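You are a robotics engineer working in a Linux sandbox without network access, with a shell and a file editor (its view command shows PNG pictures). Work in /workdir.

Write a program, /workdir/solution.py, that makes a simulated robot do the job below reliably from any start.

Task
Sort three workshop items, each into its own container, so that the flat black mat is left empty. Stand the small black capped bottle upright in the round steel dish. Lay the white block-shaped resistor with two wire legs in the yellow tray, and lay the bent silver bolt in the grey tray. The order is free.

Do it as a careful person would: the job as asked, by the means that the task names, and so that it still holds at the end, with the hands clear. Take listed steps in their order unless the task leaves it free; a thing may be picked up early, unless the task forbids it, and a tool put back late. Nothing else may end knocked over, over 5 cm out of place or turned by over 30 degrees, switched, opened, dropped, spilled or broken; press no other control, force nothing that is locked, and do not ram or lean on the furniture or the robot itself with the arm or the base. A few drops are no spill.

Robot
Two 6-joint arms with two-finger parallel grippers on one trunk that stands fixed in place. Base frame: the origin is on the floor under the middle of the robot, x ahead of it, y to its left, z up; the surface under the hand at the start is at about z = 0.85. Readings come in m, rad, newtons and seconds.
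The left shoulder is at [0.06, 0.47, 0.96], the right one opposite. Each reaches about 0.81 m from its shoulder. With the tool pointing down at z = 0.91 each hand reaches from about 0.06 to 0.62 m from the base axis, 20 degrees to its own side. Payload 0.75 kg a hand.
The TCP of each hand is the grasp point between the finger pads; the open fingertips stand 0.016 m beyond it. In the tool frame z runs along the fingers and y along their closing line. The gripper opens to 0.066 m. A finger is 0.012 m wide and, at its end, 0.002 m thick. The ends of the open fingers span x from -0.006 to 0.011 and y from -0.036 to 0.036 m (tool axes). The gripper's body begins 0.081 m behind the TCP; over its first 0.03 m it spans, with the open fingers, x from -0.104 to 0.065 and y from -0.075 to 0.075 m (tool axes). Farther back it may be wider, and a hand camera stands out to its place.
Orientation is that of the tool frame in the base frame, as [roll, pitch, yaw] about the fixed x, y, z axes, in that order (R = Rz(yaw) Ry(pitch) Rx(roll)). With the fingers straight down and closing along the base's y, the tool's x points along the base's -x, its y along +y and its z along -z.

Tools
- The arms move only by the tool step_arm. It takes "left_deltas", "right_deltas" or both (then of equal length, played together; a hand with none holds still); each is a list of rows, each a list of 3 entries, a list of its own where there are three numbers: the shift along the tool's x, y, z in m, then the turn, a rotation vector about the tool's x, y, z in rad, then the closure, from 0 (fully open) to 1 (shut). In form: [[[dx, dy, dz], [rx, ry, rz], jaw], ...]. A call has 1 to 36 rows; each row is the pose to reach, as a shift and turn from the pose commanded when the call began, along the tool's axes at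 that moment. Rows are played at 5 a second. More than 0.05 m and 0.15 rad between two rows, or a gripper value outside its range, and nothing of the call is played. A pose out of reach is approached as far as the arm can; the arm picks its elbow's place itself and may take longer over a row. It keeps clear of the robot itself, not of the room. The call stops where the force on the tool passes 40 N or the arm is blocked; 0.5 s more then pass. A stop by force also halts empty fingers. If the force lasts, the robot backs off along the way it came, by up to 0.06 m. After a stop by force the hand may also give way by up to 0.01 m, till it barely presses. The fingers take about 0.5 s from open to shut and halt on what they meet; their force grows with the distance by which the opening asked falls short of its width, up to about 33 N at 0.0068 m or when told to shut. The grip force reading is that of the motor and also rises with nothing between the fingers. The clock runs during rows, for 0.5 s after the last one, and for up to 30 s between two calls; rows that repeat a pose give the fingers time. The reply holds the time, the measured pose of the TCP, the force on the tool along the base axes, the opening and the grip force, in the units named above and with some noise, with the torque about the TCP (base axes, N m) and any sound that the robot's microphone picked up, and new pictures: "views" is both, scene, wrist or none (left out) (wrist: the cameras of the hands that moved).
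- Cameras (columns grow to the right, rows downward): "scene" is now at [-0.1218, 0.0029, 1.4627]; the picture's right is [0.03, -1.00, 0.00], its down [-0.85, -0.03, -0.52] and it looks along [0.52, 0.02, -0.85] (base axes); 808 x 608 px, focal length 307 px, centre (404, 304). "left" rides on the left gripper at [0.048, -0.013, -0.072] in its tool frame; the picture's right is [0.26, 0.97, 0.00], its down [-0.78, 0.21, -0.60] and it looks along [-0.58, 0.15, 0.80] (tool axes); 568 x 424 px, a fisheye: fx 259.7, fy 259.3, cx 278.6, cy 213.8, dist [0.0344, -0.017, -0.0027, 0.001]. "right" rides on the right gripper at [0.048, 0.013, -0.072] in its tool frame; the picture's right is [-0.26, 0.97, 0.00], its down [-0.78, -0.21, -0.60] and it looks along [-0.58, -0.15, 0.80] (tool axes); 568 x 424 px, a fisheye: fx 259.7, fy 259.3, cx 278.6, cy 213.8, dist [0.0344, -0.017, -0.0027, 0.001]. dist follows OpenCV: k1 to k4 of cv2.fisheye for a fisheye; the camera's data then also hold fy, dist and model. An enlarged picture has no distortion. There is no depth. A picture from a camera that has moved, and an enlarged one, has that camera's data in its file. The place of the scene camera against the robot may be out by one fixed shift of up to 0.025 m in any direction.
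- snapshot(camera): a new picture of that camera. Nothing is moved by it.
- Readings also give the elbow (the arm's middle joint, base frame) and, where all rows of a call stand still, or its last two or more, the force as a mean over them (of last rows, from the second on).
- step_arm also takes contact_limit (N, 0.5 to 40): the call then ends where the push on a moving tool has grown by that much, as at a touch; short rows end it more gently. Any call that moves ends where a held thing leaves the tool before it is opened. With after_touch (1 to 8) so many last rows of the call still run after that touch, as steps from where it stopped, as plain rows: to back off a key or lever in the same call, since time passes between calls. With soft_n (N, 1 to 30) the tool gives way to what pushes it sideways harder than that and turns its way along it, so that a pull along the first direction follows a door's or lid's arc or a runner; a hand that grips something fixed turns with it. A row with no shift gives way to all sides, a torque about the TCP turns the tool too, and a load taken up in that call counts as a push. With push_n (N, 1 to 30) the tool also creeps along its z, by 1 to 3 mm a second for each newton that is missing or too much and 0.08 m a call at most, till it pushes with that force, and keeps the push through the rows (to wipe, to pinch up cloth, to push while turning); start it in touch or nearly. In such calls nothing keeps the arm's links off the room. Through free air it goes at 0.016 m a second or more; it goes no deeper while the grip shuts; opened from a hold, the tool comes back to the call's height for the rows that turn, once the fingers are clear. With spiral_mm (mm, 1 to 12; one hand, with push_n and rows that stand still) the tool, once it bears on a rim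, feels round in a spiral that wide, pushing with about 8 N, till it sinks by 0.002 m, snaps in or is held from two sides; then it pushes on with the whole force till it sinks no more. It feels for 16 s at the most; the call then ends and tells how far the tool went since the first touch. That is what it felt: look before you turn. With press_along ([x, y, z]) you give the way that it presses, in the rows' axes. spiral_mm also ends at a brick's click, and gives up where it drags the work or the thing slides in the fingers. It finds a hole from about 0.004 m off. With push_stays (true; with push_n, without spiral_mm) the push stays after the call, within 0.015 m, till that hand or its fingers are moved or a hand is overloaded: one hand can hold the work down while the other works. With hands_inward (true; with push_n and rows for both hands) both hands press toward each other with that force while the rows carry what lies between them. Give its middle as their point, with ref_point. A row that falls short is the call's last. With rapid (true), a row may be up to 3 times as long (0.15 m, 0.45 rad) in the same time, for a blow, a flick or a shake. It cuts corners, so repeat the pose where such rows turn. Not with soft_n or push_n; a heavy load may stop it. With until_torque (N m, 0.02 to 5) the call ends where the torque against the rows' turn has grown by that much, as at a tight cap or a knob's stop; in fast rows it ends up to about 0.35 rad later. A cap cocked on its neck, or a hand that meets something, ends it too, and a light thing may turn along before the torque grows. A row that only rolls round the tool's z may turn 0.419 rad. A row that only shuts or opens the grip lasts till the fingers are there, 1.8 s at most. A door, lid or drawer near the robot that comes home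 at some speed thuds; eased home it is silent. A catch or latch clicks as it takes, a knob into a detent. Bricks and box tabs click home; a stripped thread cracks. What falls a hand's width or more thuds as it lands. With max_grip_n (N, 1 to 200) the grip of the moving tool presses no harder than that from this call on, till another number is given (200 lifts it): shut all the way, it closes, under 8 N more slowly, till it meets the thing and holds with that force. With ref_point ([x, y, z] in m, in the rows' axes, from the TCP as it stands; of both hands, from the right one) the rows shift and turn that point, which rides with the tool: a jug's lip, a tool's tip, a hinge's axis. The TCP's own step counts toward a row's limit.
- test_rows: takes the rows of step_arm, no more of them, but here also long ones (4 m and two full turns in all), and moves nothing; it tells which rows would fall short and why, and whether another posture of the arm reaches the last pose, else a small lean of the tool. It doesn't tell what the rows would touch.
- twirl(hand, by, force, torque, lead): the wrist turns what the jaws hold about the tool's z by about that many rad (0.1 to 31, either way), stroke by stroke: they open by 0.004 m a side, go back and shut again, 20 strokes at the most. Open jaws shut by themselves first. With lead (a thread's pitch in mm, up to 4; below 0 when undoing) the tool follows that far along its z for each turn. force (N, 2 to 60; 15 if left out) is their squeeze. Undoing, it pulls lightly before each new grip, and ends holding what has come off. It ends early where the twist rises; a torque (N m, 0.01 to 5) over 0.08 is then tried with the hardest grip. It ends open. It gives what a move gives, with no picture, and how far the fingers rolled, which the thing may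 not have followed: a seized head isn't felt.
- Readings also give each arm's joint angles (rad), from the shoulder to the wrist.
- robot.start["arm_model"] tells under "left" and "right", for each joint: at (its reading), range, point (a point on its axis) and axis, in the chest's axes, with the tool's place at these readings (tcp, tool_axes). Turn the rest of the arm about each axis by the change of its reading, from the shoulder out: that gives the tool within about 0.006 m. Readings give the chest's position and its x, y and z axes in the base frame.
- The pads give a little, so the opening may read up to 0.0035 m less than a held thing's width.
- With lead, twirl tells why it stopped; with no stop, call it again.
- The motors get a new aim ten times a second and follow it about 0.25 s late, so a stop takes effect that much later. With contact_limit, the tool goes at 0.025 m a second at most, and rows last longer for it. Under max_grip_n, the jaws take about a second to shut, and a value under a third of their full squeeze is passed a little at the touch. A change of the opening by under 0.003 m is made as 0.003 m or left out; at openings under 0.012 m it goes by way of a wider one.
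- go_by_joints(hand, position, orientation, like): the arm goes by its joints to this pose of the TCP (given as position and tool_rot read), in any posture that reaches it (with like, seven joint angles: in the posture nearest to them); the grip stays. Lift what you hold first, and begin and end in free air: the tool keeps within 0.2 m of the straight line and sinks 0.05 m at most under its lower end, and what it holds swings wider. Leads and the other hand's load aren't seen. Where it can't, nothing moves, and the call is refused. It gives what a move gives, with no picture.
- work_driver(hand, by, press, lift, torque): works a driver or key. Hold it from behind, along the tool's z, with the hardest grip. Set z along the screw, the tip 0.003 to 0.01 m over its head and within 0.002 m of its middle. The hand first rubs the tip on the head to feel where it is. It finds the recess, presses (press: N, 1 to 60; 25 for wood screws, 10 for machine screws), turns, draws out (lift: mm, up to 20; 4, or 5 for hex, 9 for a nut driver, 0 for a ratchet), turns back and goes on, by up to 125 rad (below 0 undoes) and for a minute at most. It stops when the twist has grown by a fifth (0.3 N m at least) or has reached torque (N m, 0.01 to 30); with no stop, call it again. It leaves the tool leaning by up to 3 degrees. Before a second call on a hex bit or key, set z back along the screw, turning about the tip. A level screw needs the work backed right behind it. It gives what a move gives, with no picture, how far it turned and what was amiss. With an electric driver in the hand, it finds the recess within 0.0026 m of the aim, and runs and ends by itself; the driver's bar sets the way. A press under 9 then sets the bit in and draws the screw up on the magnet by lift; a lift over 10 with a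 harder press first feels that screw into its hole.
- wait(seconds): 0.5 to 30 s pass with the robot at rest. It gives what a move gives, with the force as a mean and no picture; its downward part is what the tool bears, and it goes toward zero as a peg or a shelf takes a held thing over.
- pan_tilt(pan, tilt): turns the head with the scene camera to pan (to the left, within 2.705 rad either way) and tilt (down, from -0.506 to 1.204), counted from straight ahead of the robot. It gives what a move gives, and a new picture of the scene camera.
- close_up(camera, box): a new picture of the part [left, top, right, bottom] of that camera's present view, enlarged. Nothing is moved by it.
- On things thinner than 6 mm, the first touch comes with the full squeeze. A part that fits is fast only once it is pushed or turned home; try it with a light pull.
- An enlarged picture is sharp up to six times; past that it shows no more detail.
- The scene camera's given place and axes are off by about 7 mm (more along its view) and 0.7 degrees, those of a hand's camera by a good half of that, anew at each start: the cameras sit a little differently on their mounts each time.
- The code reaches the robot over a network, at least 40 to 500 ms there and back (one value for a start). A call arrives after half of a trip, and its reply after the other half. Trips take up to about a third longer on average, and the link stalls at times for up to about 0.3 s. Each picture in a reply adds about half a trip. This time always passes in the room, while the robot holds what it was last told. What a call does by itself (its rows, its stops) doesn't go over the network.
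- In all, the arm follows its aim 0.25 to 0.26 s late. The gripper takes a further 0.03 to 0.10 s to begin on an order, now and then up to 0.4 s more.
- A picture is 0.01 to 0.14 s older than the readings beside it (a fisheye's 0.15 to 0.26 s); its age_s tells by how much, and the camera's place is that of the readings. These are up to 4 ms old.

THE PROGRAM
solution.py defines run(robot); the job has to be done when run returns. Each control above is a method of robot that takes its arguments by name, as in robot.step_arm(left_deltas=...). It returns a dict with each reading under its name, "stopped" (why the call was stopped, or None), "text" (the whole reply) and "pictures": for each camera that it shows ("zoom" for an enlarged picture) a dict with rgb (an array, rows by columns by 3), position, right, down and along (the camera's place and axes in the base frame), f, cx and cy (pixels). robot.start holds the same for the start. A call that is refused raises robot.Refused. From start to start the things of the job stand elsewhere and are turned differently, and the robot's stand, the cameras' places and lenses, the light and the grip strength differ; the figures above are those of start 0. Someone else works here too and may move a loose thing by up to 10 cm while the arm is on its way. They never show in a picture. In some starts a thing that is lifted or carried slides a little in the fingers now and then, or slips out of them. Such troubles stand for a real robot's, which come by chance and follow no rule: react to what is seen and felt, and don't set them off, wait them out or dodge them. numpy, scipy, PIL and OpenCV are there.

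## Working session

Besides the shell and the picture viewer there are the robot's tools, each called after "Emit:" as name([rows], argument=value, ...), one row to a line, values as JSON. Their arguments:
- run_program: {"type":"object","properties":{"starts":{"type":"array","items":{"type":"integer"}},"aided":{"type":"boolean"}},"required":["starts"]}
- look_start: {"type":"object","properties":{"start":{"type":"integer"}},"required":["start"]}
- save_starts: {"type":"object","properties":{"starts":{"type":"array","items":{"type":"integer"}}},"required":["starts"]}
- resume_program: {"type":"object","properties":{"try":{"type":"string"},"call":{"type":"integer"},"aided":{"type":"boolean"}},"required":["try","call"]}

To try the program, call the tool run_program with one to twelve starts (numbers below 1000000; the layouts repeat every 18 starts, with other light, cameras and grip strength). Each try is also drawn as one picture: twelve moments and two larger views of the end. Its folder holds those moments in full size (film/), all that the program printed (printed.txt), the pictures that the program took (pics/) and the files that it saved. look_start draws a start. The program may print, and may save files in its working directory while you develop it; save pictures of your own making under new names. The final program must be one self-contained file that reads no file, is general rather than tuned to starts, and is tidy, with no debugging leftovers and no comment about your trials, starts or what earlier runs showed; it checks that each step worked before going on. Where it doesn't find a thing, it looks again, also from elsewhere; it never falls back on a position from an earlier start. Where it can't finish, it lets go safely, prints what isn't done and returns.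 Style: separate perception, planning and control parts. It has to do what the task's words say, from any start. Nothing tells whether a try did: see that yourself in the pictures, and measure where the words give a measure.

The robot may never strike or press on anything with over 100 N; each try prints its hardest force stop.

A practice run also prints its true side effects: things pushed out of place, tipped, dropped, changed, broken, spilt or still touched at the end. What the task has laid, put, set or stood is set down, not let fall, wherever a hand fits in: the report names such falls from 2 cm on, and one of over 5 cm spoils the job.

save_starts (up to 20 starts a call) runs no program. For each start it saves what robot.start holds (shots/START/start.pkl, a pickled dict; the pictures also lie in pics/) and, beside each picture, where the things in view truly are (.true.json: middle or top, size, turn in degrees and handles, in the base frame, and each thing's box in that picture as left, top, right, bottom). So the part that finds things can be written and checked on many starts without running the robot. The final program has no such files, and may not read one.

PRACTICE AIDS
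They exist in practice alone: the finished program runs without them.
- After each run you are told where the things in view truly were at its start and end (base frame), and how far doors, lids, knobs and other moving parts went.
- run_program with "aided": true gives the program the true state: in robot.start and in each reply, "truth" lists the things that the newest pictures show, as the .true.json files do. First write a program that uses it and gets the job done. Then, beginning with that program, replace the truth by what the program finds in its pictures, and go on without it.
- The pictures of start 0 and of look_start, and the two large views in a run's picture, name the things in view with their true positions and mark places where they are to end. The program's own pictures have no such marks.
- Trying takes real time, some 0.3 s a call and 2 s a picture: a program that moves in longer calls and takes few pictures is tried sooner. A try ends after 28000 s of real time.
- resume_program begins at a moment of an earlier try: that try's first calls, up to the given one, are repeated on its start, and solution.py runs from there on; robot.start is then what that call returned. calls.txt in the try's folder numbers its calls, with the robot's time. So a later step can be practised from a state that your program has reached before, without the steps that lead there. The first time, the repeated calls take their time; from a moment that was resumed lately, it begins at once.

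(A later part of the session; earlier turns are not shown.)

View /tmp/a.png

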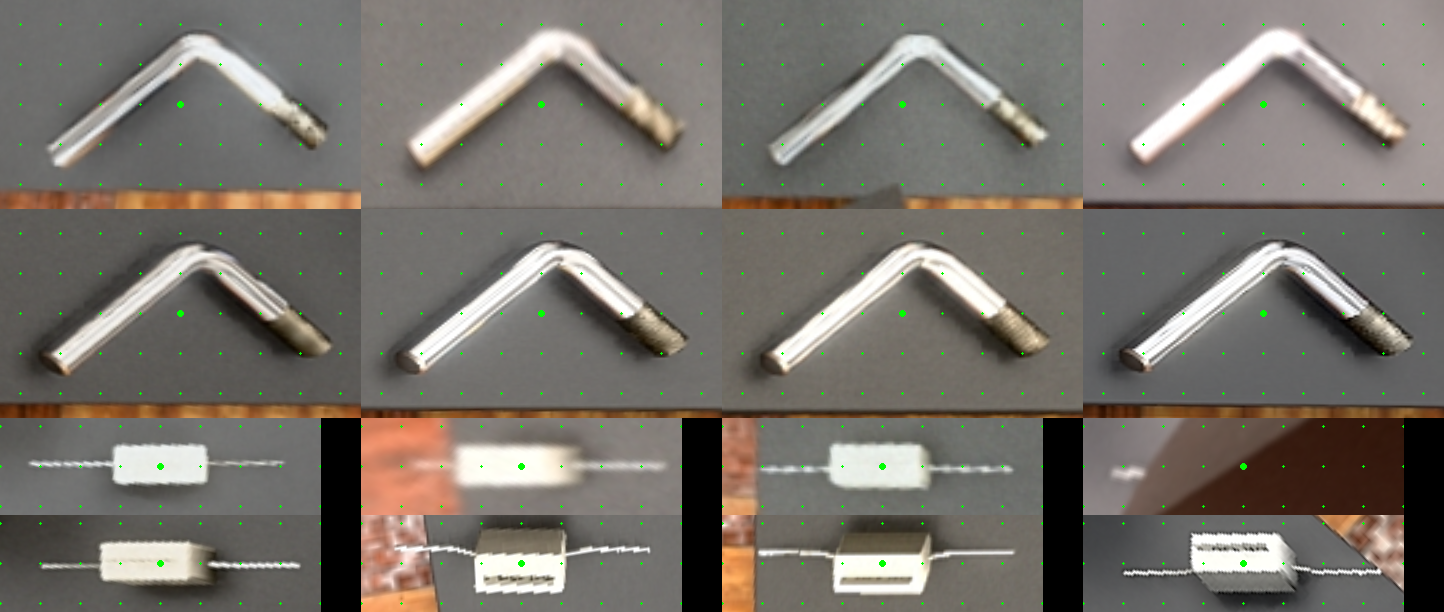

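```bash
cd /workdir && ls -la . src dev runs && cat src/p0_head.py src/p1_cam.py
```

```text
.:
total 44
drwxr-xr-x  8 agent agent 4096 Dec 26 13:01 .
drwxr-xr-x 22 root  root  4096 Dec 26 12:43 ..
drwxr-xr-x  2 agent agent 4096 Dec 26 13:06 dev
drwxr-xr-x  2 agent agent 4096 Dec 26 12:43 pics
drwxr-xr-x 12 agent agent 4096 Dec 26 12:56 runs
drwxr-xr-x 20 agent agent 4096 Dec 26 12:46 shots
-rw-r--r--  1 agent agent 4887 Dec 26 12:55 solution.py
drwxr-xr-x  2 agent agent 4096 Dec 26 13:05 src
drwxr-xr-x  3 agent agent 4096 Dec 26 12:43 start0
-rw-r--r--  1 agent agent  987 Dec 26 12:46 tab.py

dev:
total 68
drwxr-xr-x 2 agent agent 4096 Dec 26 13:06 .
drwxr-xr-x 8 agent agent 4096 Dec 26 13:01 ..
-rw-r--r-- 1 agent agent  905 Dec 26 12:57 an1.py
-rw-r--r-- 1 agent agent 1499 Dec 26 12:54 cam.py
-rw-r--r-- 1 agent agent  227 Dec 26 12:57 data.py
-rw-r--r-- 1 agent agent 3035 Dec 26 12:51 exp1.py
-rw-r--r-- 1 agent agent 3499 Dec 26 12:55 exp2.py
-rw-r--r-- 1 agent agent  920 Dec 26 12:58 fing.py
-rw-r--r-- 1 agent agent 1388 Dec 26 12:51 kin.py
-rw-r--r-- 1 agent agent 1463 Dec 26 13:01 lib.py
-rw-r--r-- 1 agent agent 1024 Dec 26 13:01 t1.py
-rw-r--r-- 1 agent agent 1527 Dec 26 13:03 t2.py
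-rw-r--r-- 1 agent agent 1890 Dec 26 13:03 t3.py
-rw-r--r-- 1 agent agent 2897 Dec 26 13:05 t4.py
-rw-r--r-- 1 agent agent  978 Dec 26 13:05 t5.py
-rw-r--r-- 1 agent agent 1628 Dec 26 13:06 t6.py
-rw-r--r-- 1 agent agent 1533 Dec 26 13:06 t7.py

runs:
total 48
drwxr-xr-x 12 agent agent 4096 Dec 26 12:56 .
drwxr-xr-x  8 agent agent 4096 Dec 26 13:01 ..
drwxr-xr-x  4 agent agent 4096 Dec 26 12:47 002_start0
drwxr-xr-x  4 agent agent 4096 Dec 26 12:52 003_start1
drwxr-xr-x  4 agent agent 4096 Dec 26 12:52 003_start4
drwxr-xr-x  4 agent agent 4096 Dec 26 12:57 004_start20
drwxr-xr-x  4 agent agent 4096 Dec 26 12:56 004_start21
drwxr-xr-x  4 agent agent 4096 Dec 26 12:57 004_start26
drwxr-xr-x  4 agent agent 4096 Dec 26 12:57 004_start27
drwxr-xr-x  4 agent agent 4096 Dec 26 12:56 004_start30
drwxr-xr-x  4 agent agent 4096 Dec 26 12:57 004_start33
drwxr-xr-x  4 agent agent 4096 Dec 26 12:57 004_start35

src:
total 44
drwxr-xr-x 2 agent agent 4096 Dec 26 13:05 .
drwxr-xr-x 8 agent agent 4096 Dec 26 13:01 ..
-rw-r--r-- 1 agent agent 2432 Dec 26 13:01 p0_head.py
-rw-r--r-- 1 agent agent 5057 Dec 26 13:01 p1_cam.py
-rw-r--r-- 1 agent agent 7012 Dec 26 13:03 p2_shape.py
-rw-r--r-- 1 agent agent 4161 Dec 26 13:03 p3_calib.py
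-rw-r--r-- 1 agent agent 5660 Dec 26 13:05 p4_map.py
"""Clear the black mat: bottle into the steel dish, resistor into the yellow tray, bolt into the grey tray.

Perception  The head camera maps the bench from above and finds things by their outlines. Each hand
            picture is matched to the wood grain of that map, which tells where the fingers truly are.
Planning    Chooses the hand, the grasp and the way of setting down within the arms' reach.
Control     Moves the arms, making up for the friction of their joints.
Task        Pick, carry, set down and check, with a fresh look before every step.

Lengths are in metres, angles in radians. Unless said otherwise, places are in the frame of the map.
"""
import copy
import itertools
from dataclasses import dataclass, replace

import cv2
import numpy as np
from scipy.optimize import least_squares
from scipy.spatial.transform import Rotation

BENCH_Z = 0.85
UP = np.array([0.0, 0.0, 1.0])
TOOL_DOWN = np.diag([-1.0, 1.0, -1.0])
TIP_BEYOND_TCP = 0.016
FULL_OPENING = 0.066


def turn(vector):
    return Rotation.from_rotvec(vector).as_matrix()


def turn_vector(matrix):
    return Rotation.from_matrix(matrix).as_rotvec()


def yawed(angle):
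    return turn(angle * UP)


def wrap(angle, period=2 * np.pi):
    return (angle + period / 2) % period - period / 2


def ramp(values, zero, one):
    return np.clip((values - zero) / (one - zero), 0, 1).astype(np.float32)


def length(vector):
    return float(np.linalg.norm(vector))


@dataclass
class Pose:
    """A frame: its origin p and its axes as the columns of R."""
    p: np.ndarray
    R: np.ndarray

    @staticmethod
    def flat(x, y, z, yaw=0.0):
        return Pose(np.array([x, y, z], float), yawed(yaw))

    @property
    def yaw(self):
        return float(np.arctan2(self.R[1, 0], self.R[0, 0]))

    def __matmul__(self, other):
        return Pose(self.p + self.R @ other.p, self.R @ other.R)

    def inverse(self):
        return Pose(-self.R.T @ self.p, self.R.T)

    def apply(self, points):
        return np.asarray(points) @ self.R.T + self.p

    def shifted(self, shift):
        return Pose(self.p + shift, self.R)

    def nudged(self, step):
        """Shifted by step[:3] and turned about its own origin by step[3:], both in outer axes."""
        return Pose(self.p + step[:3], turn(step[3:]) @ self.R)

    def toward(self, other, share):
        return self.nudged(share * np.r_[other.p - self.p, turn_vector(other.R @ self.R.T)])


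# ---------------------------------------------------------------------------------------------------
# Perception: cameras and colours
# ---------------------------------------------------------------------------------------------------

class Grid:
    """A square-pixel raster on a level plane; rows run along x, columns along y."""

    def __init__(self, centre, half, pitch, z):
        self.count = 2 * np.ceil(np.broadcast_to(half, 2) / pitch).astype(int) + 1
        self.origin = np.asarray(centre[:2], float) - (self.count // 2) * pitch
        self.pitch, self.z = pitch, z

    def points(self):
        rows, columns = np.indices(self.count)
        return self.to_world(np.stack([columns, rows], -1))

    def to_world(self, pixels):
        xy = self.origin + np.asarray(pixels)[..., ::-1] * self.pitch
        return np.concatenate([xy, np.full_like(xy[..., :1], self.z)], -1)

    def to_pixels(self, points):
        return ((np.asarray(points)[..., :2] - self.origin) / self.pitch)[..., ::-1]


class View:
    """A picture with its camera model (pinhole or fisheye) and a mask of the pixels that show the room."""

    def __init__(self, picture):
        self.rgb = picture["rgb"]
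        axes = np.array([picture["right"], picture["down"], picture["along"]]).T
        self.pose = Pose(np.array(picture["position"], float), Rotation.from_matrix(axes).as_matrix())
        self.focal = np.array([picture["f"], picture.get("fy", picture["f"])], float)
        self.centre = np.array([picture["cx"], picture["cy"]], float)
        self.fisheye = picture.get("dist")
        self.clear = np.ones(self.rgb.shape[:2], np.uint8)

    def at(self, pose):
        other = copy.copy(self)
        other.pose = pose
        return other

    def _stretch(self, angle):
        return np.polyval([*self.fisheye[::-1], 1.0], angle * angle)

    def project(self, points):
        local = (np.asarray(points) - self.pose.p) @ self.pose.R
        if self.fisheye is None:
            return local[..., :2] / np.maximum(local[..., 2:], 1e-6) * self.focal + self.centre
        off_axis = np.maximum(np.linalg.norm(local[..., :2], axis=-1, keepdims=True), 1e-9)
        angle = np.minimum(np.arctan2(off_axis, local[..., 2:]), 1.6)
        return local[..., :2] / off_axis * angle * self._stretch(angle) * self.focal + self.centre

    def onto_plane(self, points, z):
        """Where the points appear on the level plane at height z, seen from this camera."""
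        rays = np.asarray(points) - self.pose.p
        return self.pose.p + rays * ((z - self.pose.p[2]) / np.minimum(rays[..., 2:], -1e-3))

    def from_above(self, grid):
        """The picture laid onto the grid, and the mask of what it shows there."""
        points = grid.points()
        pixels = self.project(points).astype(np.float32)
        middle = points[len(points) // 2, points.shape[1] // 2]
        blur = 0.4 * grid.pitch * self.focal[0] / length(middle - self.pose.p)
        source = cv2.GaussianBlur(self.rgb, (0, 0), blur) if blur > 0.6 else self.rgb
        return (cv2.remap(source, pixels, None, cv2.INTER_LINEAR).astype(np.float32),
                cv2.remap(self.clear, pixels, None, cv2.INTER_NEAREST).astype(np.float32))


def stitch(views):
    """One wide view out of equally enlarged parts of the same camera's picture."""
    whole = copy.copy(views[0])
    whole.centre = np.max([view.centre for view in views], axis=0)
    size = np.max([whole.centre - view.centre + view.rgb.shape[1::-1] for view in views], axis=0).astype(int)
    total, weight = np.zeros((size[1], size[0], 3), np.float32), np.zeros((size[1], size[0]), np.float32)
    for view in views:
        scale = whole.focal / view.focal
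        warp = np.c_[np.diag(scale), whole.centre - scale * view.centre]
        inward = cv2.distanceTransform(np.pad(view.clear, 1), cv2.DIST_L1, 3)[1:-1, 1:-1] - 0.99
        share = cv2.warpAffine(inward, warp, tuple(size)) ** 2
        total += share[..., None] * cv2.warpAffine(view.rgb, warp, tuple(size), flags=cv2.INTER_CUBIC,
                                                   borderMode=cv2.BORDER_REPLICATE)
        weight += share
    whole.rgb = np.rint(total / np.maximum(weight, 1e-9)[..., None]).astype(np.uint8)
    whole.clear = (weight > 0).astype(np.uint8)
    return whole


def warmth(rgb):
    return (rgb[..., 0] - rgb[..., 2]) / (rgb.max(-1) + 12)


def hue(rgb):
    """0 for red, 1 for yellow."""
    return (rgb[..., 1] - rgb[..., 2]) / np.maximum(rgb[..., 0] - rgb[..., 2], 8)


def neutral(rgb):
    return ramp((rgb.max(-1) - rgb.min(-1)) / (rgb.max(-1) + 12), 0.33, 0.2)


def dark_neutral(rgb):
    return neutral(rgb) * ramp(rgb[..., 1], 175, 145)


def light_neutral(rgb):
    return neutral(rgb) * ramp(rgb[..., 1], 40, 110)


def yellow(rgb):
    return ramp(hue(rgb), 0.52, 0.64) * ramp(warmth(rgb), 0.2, 0.33)


def wood(rgb):
    return (warmth(rgb) > 0.25) & (hue(rgb) < 0.62) & (rgb[..., 0] > 70)


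def white(rgb):
    return ramp(rgb.min(-1), 90, 230)


def black(rgb):
    return ramp(rgb.max(-1), 75, 35)
```

```bash
cd /workdir && cat src/p2_shape.py src/p3_calib.py src/p4_map.py
```

```text
# ---------------------------------------------------------------------------------------------------
# Perception: finding things by their outlines
# ---------------------------------------------------------------------------------------------------

def block(size_x, size_y, bottom, top, corner=0.0):
    """Corner points of an upright block whose upright edges are rounded."""
    angles = np.linspace(0, 2 * np.pi, 24, endpoint=False) + np.pi / 24
    round_ = np.c_[np.cos(angles), np.sin(angles)]
    ring = np.sign(round_) * (np.array([size_x, size_y]) / 2 - corner) + corner * round_
    return np.vstack([np.c_[ring, np.full(len(ring), z)] for z in (bottom, top)])


def rod(start, end, radius, end_radius=None):
    """Points on the two rims of a round rod."""
    start, end = np.array(start, float), np.array(end, float)
    across = np.linalg.svd([end - start])[2][1:]
    angles = np.linspace(0, 2 * np.pi, 20, endpoint=False)
    ring = np.c_[np.cos(angles), np.sin(angles)] @ across
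    return np.vstack([start + radius * ring, end + (end_radius or radius) * ring])


@dataclass(eq=False)
class Shape:
    """A thing at rest, as convex parts in a frame whose origin lies on its support."""
    parts: list
    colour: object      # picture -> 0..1, high on the thing and low around it
    period: float       # turn after which it looks the same; 0 for a round thing
    border: float       # width of the surroundings that it is compared with
    blanks: tuple = ()  # parts in front that lack the colour

    @property
    def height(self):
        return max(part[:, 2].max() for part in self.parts)

    @property
    def radius(self):
        return max(np.linalg.norm(part[:, :2], axis=1).max() for part in self.parts)


@dataclass
class Sighting:
    shape: Shape
    pose: Pose
    score: float


MAT_SIZE = np.array([0.14, 0.118, 0.009])
MAT_ROUNDING = 0.0003
TRAY_SIZE = np.array([0.1, 0.07, 0.02])
TRAY_INSIDE = np.array([0.092, 0.062])
TRAY_FLOOR = 0.002
DISH_RADIUS, DISH_HEIGHT, DISH_FLOOR, DISH_FLOOR_RADIUS = 0.074, 0.042, 0.004, 0.06

MAT = Shape([block(*MAT_SIZE[:2], 0, MAT_SIZE[2])], dark_neutral, np.pi, 0.012)
YELLOW_TRAY = Shape([block(*TRAY_SIZE[:2], 0, TRAY_SIZE[2], 0.005)], yellow, np.pi, 0.008)
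GREY_TRAY = replace(YELLOW_TRAY, colour=light_neutral)
DISH = Shape([rod((0, 0, DISH_HEIGHT - 0.002), (0, 0, DISH_HEIGHT), DISH_RADIUS)], light_neutral, 0, 0.01)

BOTTLE_RADIUS, BOTTLE_HEIGHT = 0.018, 0.059
BOTTLE_BODY = np.vstack([rod((0, 0, 0.001), (0, 0, 0.035), BOTTLE_RADIUS), rod((0, 0, 0), (0, 0, 0.043), 0.013)])
BOTTLE_CAP = rod((0, 0, 0.043), (0, 0, BOTTLE_HEIGHT), 0.0137)
STANDING_BOTTLE = Shape([BOTTLE_BODY, BOTTLE_CAP], black, 0, 0.005, (BOTTLE_CAP[20:],))

RESISTOR_BODY = np.array([0.022, 0.009, 0.009])
RESISTOR = Shape([block(*RESISTOR_BODY[:2], 0, RESISTOR_BODY[2]),
                  rod((-0.0325, 0, 0.0045), (0.0325, 0, 0.0045), 0.0006)], white, np.pi, 0.004)

BOLT_RADIUS = 0.004
BOLT_CORNERS = np.array([[-0.035, -0.013, 0.004], [0.0, 0.016, 0.004], [0.035, -0.013, 0.004]])
BOLT = Shape([rod(a, b, BOLT_RADIUS) for a, b in itertools.pairwise(BOLT_CORNERS)], white, 2 * np.pi, 0.004)


def silhouette(view, shape, pose, grid):
    """The thing as this view would show it when laid onto the grid, from 0 to 1."""
    fine = 3
    mask = np.zeros(grid.count * fine, np.uint8)
    for parts, value in ((shape.parts, 255), (shape.blanks, 0)):
        for part in parts:
            pixels = (grid.to_pixels(view.onto_plane(pose.apply(part), grid.z)) + 0.5) * fine - 0.5
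            cv2.fillConvexPoly(mask, cv2.convexHull(np.rint(pixels * 16).astype(np.int32)), value, shift=4)
    return cv2.resize(mask, tuple(grid.count[::-1]), interpolation=cv2.INTER_AREA).astype(np.float32) / 255


def grow(mask, pixels):
    size = 2 * max(1, round(pixels)) + 1
    return cv2.dilate(mask, cv2.getStructuringElement(cv2.MORPH_ELLIPSE, (size, size)))


def peak_offset(before, middle, after):
    """Where a parabola through three neighbouring values has its top, from the middle one."""
    return np.clip(0.5 * (after - before) / np.maximum(2 * middle - before - after, 1e-9), -0.5, 0.5)


def match_outline(view, shape, centre, half, yaws, pitch):
    """The best places for the shape within half of the centre: its colour inside less its colour around it."""
    z = centre[2] + shape.height / 2
    corners = np.vstack([view.onto_plane(Pose.flat(*centre, yaw).apply(np.vstack(shape.parts)), z) for yaw in yaws])
    stencil = Grid(centre, np.minimum(np.abs(corners - centre)[:, :2].max(0), 0.15) + shape.border, pitch, z)
    search = Grid(centre, half, pitch, centre[2])
    rgb, clear = view.from_above(Grid(centre, (search.count // 2 + stencil.count // 2 - 0.5) * pitch, pitch, z))
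    colour = shape.colour(rgb) * clear

    def mean_under(mask):
        seen = cv2.matchTemplate(clear, mask, cv2.TM_CCORR) / mask.sum()
        return cv2.matchTemplate(colour, mask, cv2.TM_CCORR) / mask.sum() / np.maximum(seen, 0.3), seen

    scores = []
    for yaw in yaws:
        inside = silhouette(view, shape, Pose.flat(*centre, yaw), stencil)
        around = grow(inside, shape.border / pitch) - inside
        (within, seen), (without, seen_around) = mean_under(inside), mean_under(around)
        scores.append((within - without) * ramp(np.minimum(seen, seen_around), 0.3, 0.6))
    scores = np.array(scores)
    padded = np.pad(scores, 1, mode="reflect" if min(scores.shape) > 1 else "edge")
    while scores.max() > 0:
        index = np.array(np.unravel_index(scores.argmax(), scores.shape))
        exact = index + [peak_offset(*(padded[tuple(index + 1 + k * axis)] for k in (-1, 0, 1)))
                         for axis in np.eye(3, dtype=int)]
        yaw = np.interp(exact[0], np.arange(len(yaws)), yaws)
        yield Sighting(shape, Pose.flat(*search.to_world(exact[:0:-1]), yaw), float(scores.max()))
        apart = np.linalg.norm(search.points() - search.to_world(index[:0:-1]), axis=-1)
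        scores[:, apart < 0.7 * shape.radius] = 0


def sharpen(view, sighting):
    """The same thing, placed as exactly as the view allows."""
    shape = sighting.shape
    pitch = np.clip(shape.radius / 90, 0.0005, 0.001)
    for half, step in ((0.012, 0.05), (0.004, 0.015)):
        yaws = sighting.pose.yaw + step * np.arange(-3, 4) if shape.period else [0.0]
        sighting = next(match_outline(view, shape, sighting.pose.p, half, yaws, pitch), replace(sighting, score=0.0))
    return sighting


def find(view, shape, centre, half, tries=3):
    """The best sighting of the shape, resting at the centre's height and within half of it."""
    centre = np.asarray(centre, float)
    yaws = np.arange(0, shape.period, 0.13) if shape.period else [0.0]
    rough = match_outline(view, shape, centre, half, yaws, np.clip(shape.radius / 24, 0.0012, 0.004))
    return max((sharpen(view, sighting) for sighting in itertools.islice(rough, tries)),
               key=lambda sighting: sighting.score, default=Sighting(shape, Pose.flat(*centre), 0.0))


# ---------------------------------------------------------------------------------------------------
# Perception: where the cameras truly are
# ---------------------------------------------------------------------------------------------------

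def refit(view, points, pixels, directions, prior, spread):
    """Moves the camera till the points meet their pixels, each along its direction (scaled by 1 / noise).

    spread is how far the camera may lie from the prior pose: a shift and a turn. Returns the moved view
    and the points' misses in units of their noise.
    """
    unit = np.repeat(spread, 3)

    def misses(step):
        return np.sum((view.at(prior.nudged(step * unit)).project(points) - pixels) * directions, axis=1)

    def cost(step):
        miss = misses(step)
        return np.r_[np.sign(miss) * 2 * np.sqrt(np.log1p(miss ** 2 / 4)), step]

    start = np.r_[view.pose.p - prior.p, turn_vector(view.pose.R @ prior.R.T)] / unit
    step = least_squares(cost, start + 1e-3, diff_step=1e-3, max_nfev=40).x
    return view.at(prior.nudged(step * unit)), np.abs(misses(step))


def find_edges(view, edges, reach):
    """Points along straight edges, the pixels where the picture brightens most across them, and the normals.

    An edge is its two ends and a point on its dark side.
    """
    found = []
    red = cv2.GaussianBlur(view.rgb[..., 0].astype(np.float32), (0, 0), 0.7)
    across, along = np.arange(-reach, reach + 0.5, 0.5), np.arange(-2, 3)
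    for start, end, dark in edges:
        points = start + np.linspace(0.08, 0.92, 20)[:, None] * (end - start)
        pixels = view.project(points)
        tangent = view.project(points + 0.01 * (end - start)) - pixels
        tangent /= np.linalg.norm(tangent, axis=1, keepdims=True)
        normal = tangent[:, ::-1] * [1, -1]
        normal *= np.sign(np.sum((pixels - view.project(dark)) * normal))
        probes = (pixels[:, None, None] + across[:, None, None] * normal[:, None, None]
                  + along[:, None] * tangent[:, None, None])
        profile = cv2.remap(red, probes.reshape(len(points), -1, 2).astype(np.float32), None, cv2.INTER_LINEAR,
                            borderMode=cv2.BORDER_REPLICATE).reshape(probes.shape[:3]).mean(2)
        rise = np.gradient(profile, axis=1)
        darkness = ramp(np.maximum.accumulate(profile, axis=1), 255, 60)
        rows, best = np.arange(len(points)), (rise * darkness)[:, 1:-1].argmax(1) + 1
        best = np.clip(best + np.array([rise[rows, np.clip(best + k, 0, len(across) - 1)]
                                        for k in range(-2, 3)]).argmax(0) - 2, 1, len(across) - 2)
        offset = across[best] + 0.5 * peak_offset(*(rise[rows, best + k] for k in (-1, 0, 1)))
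        clear = rise[rows, best] > 2.5
        found.append((points[clear], (pixels + offset[:, None] * normal)[clear], normal[clear]))
    return [np.vstack(column) for column in zip(*found)]


def fit_to_edges(view, edges, spread, reach):
    """The view with its camera moved so that known edges fall into place, and the share of them that do."""
    prior = view.pose
    for search, noise in ((reach, reach / 4), (reach / 2, 1.0), (3, 0.4)):
        points, pixels, normals = find_edges(view, edges, search)
        view, misses = refit(view, points, pixels, normals / noise, prior, spread)
    return view, np.sum(misses < 2.5) / (20 * len(edges))


def true_head_view(view, mat):
    """Corrects the head camera's height and tilt by the known size of the mat."""
    edges = []
    for outward in np.array([[1, 0, 0], [0, 1, 0], [-1, 0, 0], [0, -1, 0]]):
        middle, along = outward * (MAT_SIZE / 2 - MAT_ROUNDING), np.cross(UP, outward) * MAT_SIZE / 2
        if (view.pose.p - mat.apply(middle)) @ mat.R @ outward < 0:
            middle = middle + MAT_SIZE * UP
        edges.append(mat.apply([middle - along, middle + along, middle - 0.02 * outward]))
    fitted, share = fit_to_edges(view, edges, (0.03, 0.025), 14)
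    if share < 0.5:
        return view
    twist = yawed(turn_vector(view.pose.R @ fitted.pose.R.T)[2])
    return view.at(Pose(np.r_[view.pose.p[:2], fitted.pose.p[2]], twist @ fitted.pose.R))


def grain(view, grid):
    """The wood's pattern on the grid with even contrast, zero off the wood, and the mask of the wood."""
    rgb, clear = view.from_above(grid)
    mask = cv2.erode(cv2.morphologyEx(wood(rgb).astype(np.float32), cv2.MORPH_CLOSE, np.ones((3, 3))) * clear,
                     np.ones((5, 5)))

    def smooth(values, sigma):
        return (cv2.GaussianBlur(values * mask, (0, 0), sigma)
                / np.maximum(cv2.GaussianBlur(mask, (0, 0), sigma), 1e-3))

    shade = np.log(rgb[..., 0] + 2 * rgb[..., 1] + 30)
    detail = smooth(shade, 0.9) - smooth(shade, 4)
    return mask * detail / np.sqrt(smooth(detail ** 2, 8) + 1e-4), mask


class BenchMap:
    """The bench top as the head camera sees it; places other views by their wood grain."""

    def __init__(self, view):
        self.view = view

    def _correlations(self, view, pitch, reach):
        """Patches of wood: their places as the view has them, and how well they match the map when shifted."""
        half, shifts = 16, round(reach / pitch)
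        foot = view.pose.p + 0.04 * view.pose.R[:, 2]
        span = np.clip(1.8 * (view.pose.p[2] - BENCH_Z), 0.2, 0.32)
        grid = Grid(foot, span, pitch, BENCH_Z)
        seen, mask = grain(view, grid)
        known, known_mask = grain(self.view, Grid(foot, (grid.count // 2 + shifts - 0.5) * pitch, pitch, BENCH_Z))
        places, scores = [], []
        for row, column in itertools.product(*(range(half, count - half, 20) for count in grid.count)):
            patch = np.s_[row - half:row + half + 1, column - half:column + half + 1]
            window = np.s_[row - half:row + half + 1 + 2 * shifts, column - half:column + half + 1 + 2 * shifts]
            if mask[patch].mean() > 0.6 and known_mask[window].mean() > 0.4:
                places.append(grid.to_world((column, row)))
                scores.append(cv2.matchTemplate(known[window], seen[patch], cv2.TM_CCORR)
                              / (np.sum(seen[patch] ** 2) + 0.2 * seen[patch].size))
        return np.array(places), np.array(scores)

    def _search(self, view, spread):
        """Among poses that fit the best matches of a few patches, the one that suits all patches best."""
        pitch, reach = 0.0018, 0.045
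        places, scores = self._correlations(view, pitch, reach)
        if len(places) < 8:
            return view
        count, middle, unit = len(places), scores.shape[1] // 2, np.repeat(spread, 3)
        rays = (places - view.pose.p) @ view.pose.R
        slopes = np.stack([view.at(moved := view.pose.nudged(1e-3 * step)).onto_plane(moved.apply(rays), BENCH_Z)
                           - places for step in np.diag(unit)], -1)[:, :2] / (1e-3 * pitch)
        peaks = np.array(np.unravel_index(scores.reshape(count, -1).argmax(1), scores.shape[1:])).T - middle
        chance = np.maximum(scores.max((1, 2)), 0.01) ** 3
        chosen = np.random.default_rng(0).choice(count, (4000, 3), p=chance / chance.sum())
        system, wanted = slopes[chosen].reshape(-1, 6, 6), peaks[chosen].reshape(-1, 6, 1)
        steps = np.linalg.solve(system.transpose(0, 2, 1) @ system + np.eye(6),
                                system.transpose(0, 2, 1) @ wanted)[..., 0]
        cells = np.rint(np.einsum("pij,hj->ihp", slopes, steps)).astype(int) + middle + 1
        tolerant = np.pad([grow(score, 1) for score in scores], ((0, 0), (1, 1), (1, 1)))
        support = tolerant[(np.arange(count), *np.clip(cells, 0, 2 * middle + 2))].sum(1)
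        return view.at(view.pose.nudged(steps[np.argmax(support - 0.1 * np.sum(steps ** 2, 1))] * unit))

    def _polish(self, view, prior, spread, pitch, reach):
        """Fits the pose to the patches' best matches; also counts the patches that agree with it."""
        points, pixels, directions = [], [], []
        for place, score in zip(*self._correlations(view, pitch, reach)):
            row, column = np.unravel_index(score.argmax(), score.shape)
            if score.max() < 0.3 or min(row, column) == 0 or max(row, column) == len(score) - 1:
                continue
            near = score[row - 1:row + 2, column - 1:column + 2]
            mixed = (near[2, 2] + near[0, 0] - near[0, 2] - near[2, 0]) / 4
            bends, axes = np.linalg.eigh(-np.array([[np.diff(near[:, 1], 2)[0], mixed],
                                                    [mixed, np.diff(near[1], 2)[0]]]))
            if bends[0] < 0.004:
                continue
            slope = np.array([near[2, 1] - near[0, 1], near[1, 2] - near[1, 0]]) / 2
            shift = np.array([row, column]) - len(score) // 2 + np.clip(axes @ (slope @ axes / bends), -1, 1)
            pixel = view.project(place)
            to_cells = np.linalg.inv((view.project(place + pitch * np.eye(3)[:2]) - pixel).T)
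            for bend, axis in zip(bends, axes.T):
                points.append(place + np.r_[shift * pitch, 0])
                pixels.append(pixel)
                directions.append(axis @ to_cells * min(3.0, 8 * np.sqrt(bend)))
        if len(points) < 12:
            return view, 0
        view, misses = refit(view, np.array(points), np.array(pixels), np.array(directions), prior, spread)
        return view, int(np.sum(misses.reshape(-1, 2).max(1) < 2))

    def place(self, view, spread):
        """The view with its camera where it truly is, or None; spread tells how far off it may be."""
        prior = view.pose
        view = self._search(view, spread)
        for pitch, reach in ((0.0016, 0.008), (0.0011, 0.004)):
            view, agreeing = self._polish(view, prior, spread, pitch, reach)
        self.agreeing = agreeing
        return view if agreeing >= 15 else None
```

```bash
cd /workdir && cat dev/kin.py dev/lib.py dev/data.py dev/t4.py dev/exp2.py
```

```text
import numpy as np
from scipy.spatial.transform import Rotation as Rot
def rotv(v): return Rot.from_rotvec(v).as_matrix()
def rvec(R): return Rot.from_matrix(R).as_rotvec()
def eul(e): return Rot.from_euler('xyz',e).as_matrix()
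DOWN=np.diag([-1.,1,-1])
ACT=[0,1,3,4,5,6]
class Kin:
    def __init__(s,start,hand):
        m=start['arm_model'][hand]; c=np.array(start['chest position'])
        s.at=np.array(m['at'])[ACT]; s.pt=np.array(m['point'])[ACT]+c; s.ax=np.array(m['axis'])[ACT]
        s.ax/=np.linalg.norm(s.ax,axis=1)[:,None]
        s.rng=np.array(m['range'])[ACT]
        s.tcp=np.array(m['tcp'])+c; s.R=Rot.from_matrix(np.array(m['tool_axes']).T).as_matrix()
    def fk(s,q,jac=False):
        R=np.eye(3); t=np.zeros(3); A=[];P=[]
        for j in range(6):
            A.append(R@s.ax[j]); P.append(R@s.pt[j]+t)
            Rj=rotv(s.ax[j]*(q[j]-s.at[j])); t=t+R@(s.pt[j]-Rj@s.pt[j]); R=R@Rj
        p=R@s.tcp+t; Rt=R@s.R
        if not jac: return p,Rt
        A=np.array(A);P=np.array(P)
        return p,Rt,np.vstack([np.cross(A,p-P).T,A.T])
    def ik(s,p,R,q0):
        q=np.array(q0,float)
        for i in range(60):
            pp,RR,J=s.fk(q,True); e=np.r_[p-pp,0.2*rvec(R@RR.T)]; J[3:]*=0.2
            if np.linalg.norm(e)<1e-5: break
            d=np.linalg.solve(J.T@J+1e-5*np.eye(6),J.T@e); q+=d*min(1,0.3/np.abs(d).max())
        return q,np.linalg.norm(e)
import glob,sys,types
_src=''.join(open(f).read() for f in sorted(glob.glob('/workdir/src/p*.py')))
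open('/tmp/sol_mod.py','w').write(_src)
sys.path.insert(0,'/tmp'); sys.dont_write_bytecode=True
from sol_mod import *
from data import load
import pickle,time
from PIL import Image
np.set_printoptions(suppress=True,precision=2,linewidth=200)
def truth(LOG):
    T={}
    for r in LOG[:12]:
        for t in r.get('truth',[]):
            if 'centre' in t or t['name'] not in T: T[t['name']]=t
    return T
def tpos(t): return np.array(t.get('centre',t.get('top')))
def draw(img,view,s,col=(0,255,0),scale=1,off=(0,0)):
    for part in s.shape.parts:
        px=(view.project(s.pose.apply(part))+0.5-off)*scale-0.5
        cv2.polylines(img,[cv2.convexHull(np.rint(px*16).astype(np.int32))],True,col,1,cv2.LINE_AA,shift=4)
def crop(view,sights,c,w,h,scale):
    u=view.project(c); x0,y0=int(u[0]-w/2),int(u[1]-h/2)
    im=np.array(Image.fromarray(view.rgb).crop((x0,y0,x0+w,y0+h)).resize((int(w*scale),int(h*scale)),Image.BICUBIC))
    for s in sights: draw(im,view,s,scale=scale,off=(x0,y0))
    return im
def sheet(ims,cols,path='/tmp/a.png'):
    h=max(i.shape[0] for i in ims); w=max(i.shape[1] for i in ims)
    W=np.zeros((h*((len(ims)+cols-1)//cols),w*cols,3),np.uint8)
    for k,i in enumerate(ims):
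        if i.ndim==2: i=np.dstack([i]*3)
        W[(k//cols)*h:(k//cols)*h+i.shape[0],(k%cols)*w:(k%cols)*w+i.shape[1]]=i
    Image.fromarray(W).save(path)
import pickle,cv2,glob
def load(d):
    LOG=pickle.load(open(d+'/log.pkl','rb'))
    for r in LOG:
        for p in r.get('pictures',{}).values():
            if 'png' in p: p['rgb']=cv2.imdecode(p.pop('png'),1)
    return LOG
from lib import *
obs,NOM=pickle.load(open('/tmp/fobs.pkl','rb'))
def edges(m,opening,h):
    ax,ay,bx,b2y,b2x,cy,c2x,c2y=m; az=bz=0.016
    E=[]
    for s in(-1,1):
        P=lambda x,y,z:np.array([x,s*(opening/2+y),z])
        A,B,B2,C,C2=P(ax,ay,az),P(bx,ay,bz),P(b2x,b2y,-0.012),P(ax,cy,az),P(c2x,c2y,-0.004)
        dark=(A+B+B2+C2)/4
        near=(s<0)==(h=='left')
        E+=[(C,C2,dark)] if near and opening<0.03 else [(A,B,dark),(B,B2,dark),(C,C2,dark)]
    return E
m=np.array([0.0087,0,-0.0015,-0.0005,-0.005,0.0014,0.013,0.0097])
def coarse(v,nom,E):
    pts=np.vstack([a+np.linspace(0.1,0.9,8)[:,None]*(b-a) for a,b,_ in E]); 
    red=cv2.GaussianBlur(v.rgb.max(2).astype(np.float32),(0,0),1.5); dk=ramp(red,150,70)
    vv=v.at(nom); N=[]
    for a,b,dd in E:
        t=vv.project(b)-vv.project(a); n=t[::-1]*[1,-1]/length(t); n*=np.sign((vv.project(a)-vv.project(dd))@n); N+=[n]*8
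    N=np.array(N); g=np.arange(-9,9.1,1.0)*1e-3
    sh=np.array(list(itertools.product(g,g,g)))
    px=vv.project(pts[None]-sh[:,None])
    f=lambda q:cv2.remap(dk,q.astype(np.float32),None,cv2.INTER_LINEAR,borderMode=cv2.BORDER_REPLICATE)
    sc=(f(px-4*N)-f(px+4*N)).mean(1); return nom.shifted(sh[sc.argmax()])
poses=[coarse(V[0][0],NOM[h],edges(m,V[0][1],h)) for d,h,V,_ in obs]
for it,reach in enumerate([14,10,6,4,3]):
    data=[]
    for k,(d,h,V,_) in enumerate(obs):
        for v,op in V:
            for j,e in enumerate(edges(m,op,h)):
                pts,px,nr=find_edges(v.at(poses[k]),[e],reach)
                t=(pts-e[0])@(e[1]-e[0])/np.sum((e[1]-e[0])**2)
                data.append((k,v,op,h,j,t,px,nr))
    def f(x):
        mm=x[:8]*1e-3; st=x[8:].reshape(-1,6); out=[]
        P=[NOM[o[1]].nudged(s*[.003,.003,.003,.005,.005,.005]) for o,s in zip(obs,st)]; cache={}
        for k,v,op,h,j,t,px,nr in data:
            if (op,h) not in cache: cache[op,h]=edges(mm,op,h)
            a,b,_=cache[op,h][j]; out.append(((v.at(P[k]).project(a+t[:,None]*(b-a))-px)*nr).sum(1)/max(0.7,reach/5))
        return np.concatenate(out+[st.ravel()*0.5,[(mm[1]+mm[3]-0.032)*3e3*0]])
    x0=np.r_[m*1e3,np.concatenate([np.r_[(p.p-NOM[o[1]].p)/.003,turn_vector(p.R@NOM[o[1]].R.T)/.005] for p,o in zip(poses,obs)])]
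    r=least_squares(f,x0,loss='soft_l1',max_nfev=30); m=r.x[:8]*1e-3; st=r.x[8:].reshape(-1,6)*[.003,.003,.003,.005,.005,.005]
    poses=[NOM[o[1]].nudged(s) for o,s in zip(obs,st)]
    print(m*1e3,np.median(np.abs(r.fun)),np.mean(np.abs(r.fun)<2))
print(np.c_[st[:,:3]*1e3,np.degrees(st[:,3:])])
ims=[]
for k in (0,1,7):
    for v,op in obs[k][2]:
        im=v.rgb.copy()
        for a,b,_ in edges(m,op,obs[k][1]):
            cv2.polylines(im,[np.rint(v.at(poses[k]).project(np.array([a,b]))*16).astype(np.int32)],False,(0,255,0),1,cv2.LINE_AA,4)
        ims.append(im[150:500])
sheet(ims,3); pickle.dump({(o[0],o[1]):p for o,p in zip(obs,poses)},open('/tmp/mounts.pkl','wb'))
import pickle,cv2
def proj(p,X):
    d=np.asarray(X)-p['position']
    return np.array([p['cx']+p['f']*d@p['right']/(d@p['along']), p['cy']+p['f']*d@p['down']/(d@p['along'])])
LOG=[]
class Arm:
    def __init__(s,robot,hand):
        s.robot=robot;s.hand=hand;st=robot.start
        s.p=np.array(st[hand+'_position']);s.R=eul(st[hand+'_tool_rot']);s.jaw=0
    def joints(s,p,R):
        r=s.robot.go_by_joints(hand=s.hand,position=list(map(float,p)),orientation=list(Rot.from_matrix(R).as_euler('xyz')))
        s.p=np.array(p,float); s.R=R; r['cmd']=(s.hand,s.p,s.R,'joints'); LOG.append(r)
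    def go(s,p,R=None,jaw=None,views='wrist',step=0.03,hold=2,tag='',**kw):
        R=s.R if R is None else R; jaw=s.jaw if jaw is None else jaw
        d=s.R.T@(np.array(p)-s.p); w=rvec(s.R.T@R)
        n=max(1,int(np.ceil(max(np.linalg.norm(d)/step,np.linalg.norm(w)/0.13))))
        rows=[[list(d*(i+1)/n),list(w*(i+1)/n),jaw] for i in range(n)]; rows+=[rows[-1]]*hold
        a={s.hand+'_deltas':rows}
        if views!='none': a['views']=views
        r=s.robot.step_arm(**a,**kw); s.p=np.array(p,float); s.R=R; s.jaw=jaw
        r['cmd']=(s.hand,s.p,s.R,tag); LOG.append(r)
        if r['stopped']: print(tag,r['stopped'])
        return r
def orient(yaw,lean=(0,0)):
    return rotv([lean[1],-lean[0],0])@rotv([0,0,yaw])@DOWN
def run(robot):
    s=robot.start; LOG.append(s)
    T={}
    L=Arm(robot,'left');Rr=Arm(robot,'right')
    for a,y in((L,0.52),(Rr,-0.52)):
        a.go([a.p[0],a.p[1],1.10],DOWN,views='none'); a.go([0.27,y,1.10],DOWN,views='none'); a.joints([0.27,y,1.12],DOWN)
    r=robot.pan_tilt(pan=0.0,tilt=0.9); LOG.append(r); p=r['pictures']['scene']
    for t in s['truth']+r['truth']: T[t['name']]=np.array(t.get('centre',t.get('top')))
    u=proj(p,[0.38,0,0.85]); f=p['f']
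    for k in (-1,0,1):
        w=f*0.27; h=w*0.75; c=u[0]+k*f*0.5
        r=robot.close_up(camera='scene',box=[int(c-w),int(u[1]-h),int(c+w),int(u[1]+h)]); r['tag']='tile'; LOG.append(r)
    rng=np.random.default_rng(int(T['dish'][0]*1e4))
    def reach(arm,P,yaw):
        sh=np.array([0.06,0.47 if arm.hand=='left' else -0.47,0.96]); u=(P-sh)[:2]; u/=np.linalg.norm(u)
        for a in np.radians(np.arange(0,30,2)):
            R=orient(yaw,u*a)
            if np.linalg.norm(P-0.2*R[:,2]-sh)<0.585: break
        return R
    for arm,places in ((L,['dish','flux bottle']),(Rr,['scrap tray','parts tray','bent bolt'])):
        P=T[places[0]].copy(); P[2]=1.05; P[:2]+=[0.0,0.1 if arm is L else -0.1]
        for jaw in(0,0.7):
            arm.go(P,DOWN,jaw=jaw,tag='fing')
            r=robot.close_up(camera=arm.hand,box=[150,90,410,285]); r['tag']='fingzoom';r['hand']=arm.hand; LOG.append(r)
        for n in places:
            yaw=rng.uniform(-1.5,1.5)
            P=T[n].copy()
            zs={'dish':(0.99,0.94),'flux bottle':(1.0,0.965),'bent bolt':(0.99,0.96)}.get(n,(0.97,0.91))
            P[2]=zs[1]; R=reach(arm,P,yaw)
            P[2]=1.03; arm.go(P,R,jaw=0.5,views='none',tag='over')
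            for z in zs:
                P[2]=z; arm.go(P,R,tag=n,step=0.015)
            for k in range(3):
                arm.go(P+rng.normal(size=3)*[0.006,0.006,0.003]+[0,0,0.012],R,views='none',tag='jit')
            P[2]=1.03; arm.go(P,R,tag='up',views='none')
        arm.go([0.27,0.52 if arm is L else -0.52,1.12],DOWN,jaw=0,views='none')
    for r in LOG:
        for p in r.get('pictures',{}).values(): p['png']=cv2.imencode('.png',p.pop('rgb'))[1]
    pickle.dump(LOG,open('log.pkl','wb'))
```

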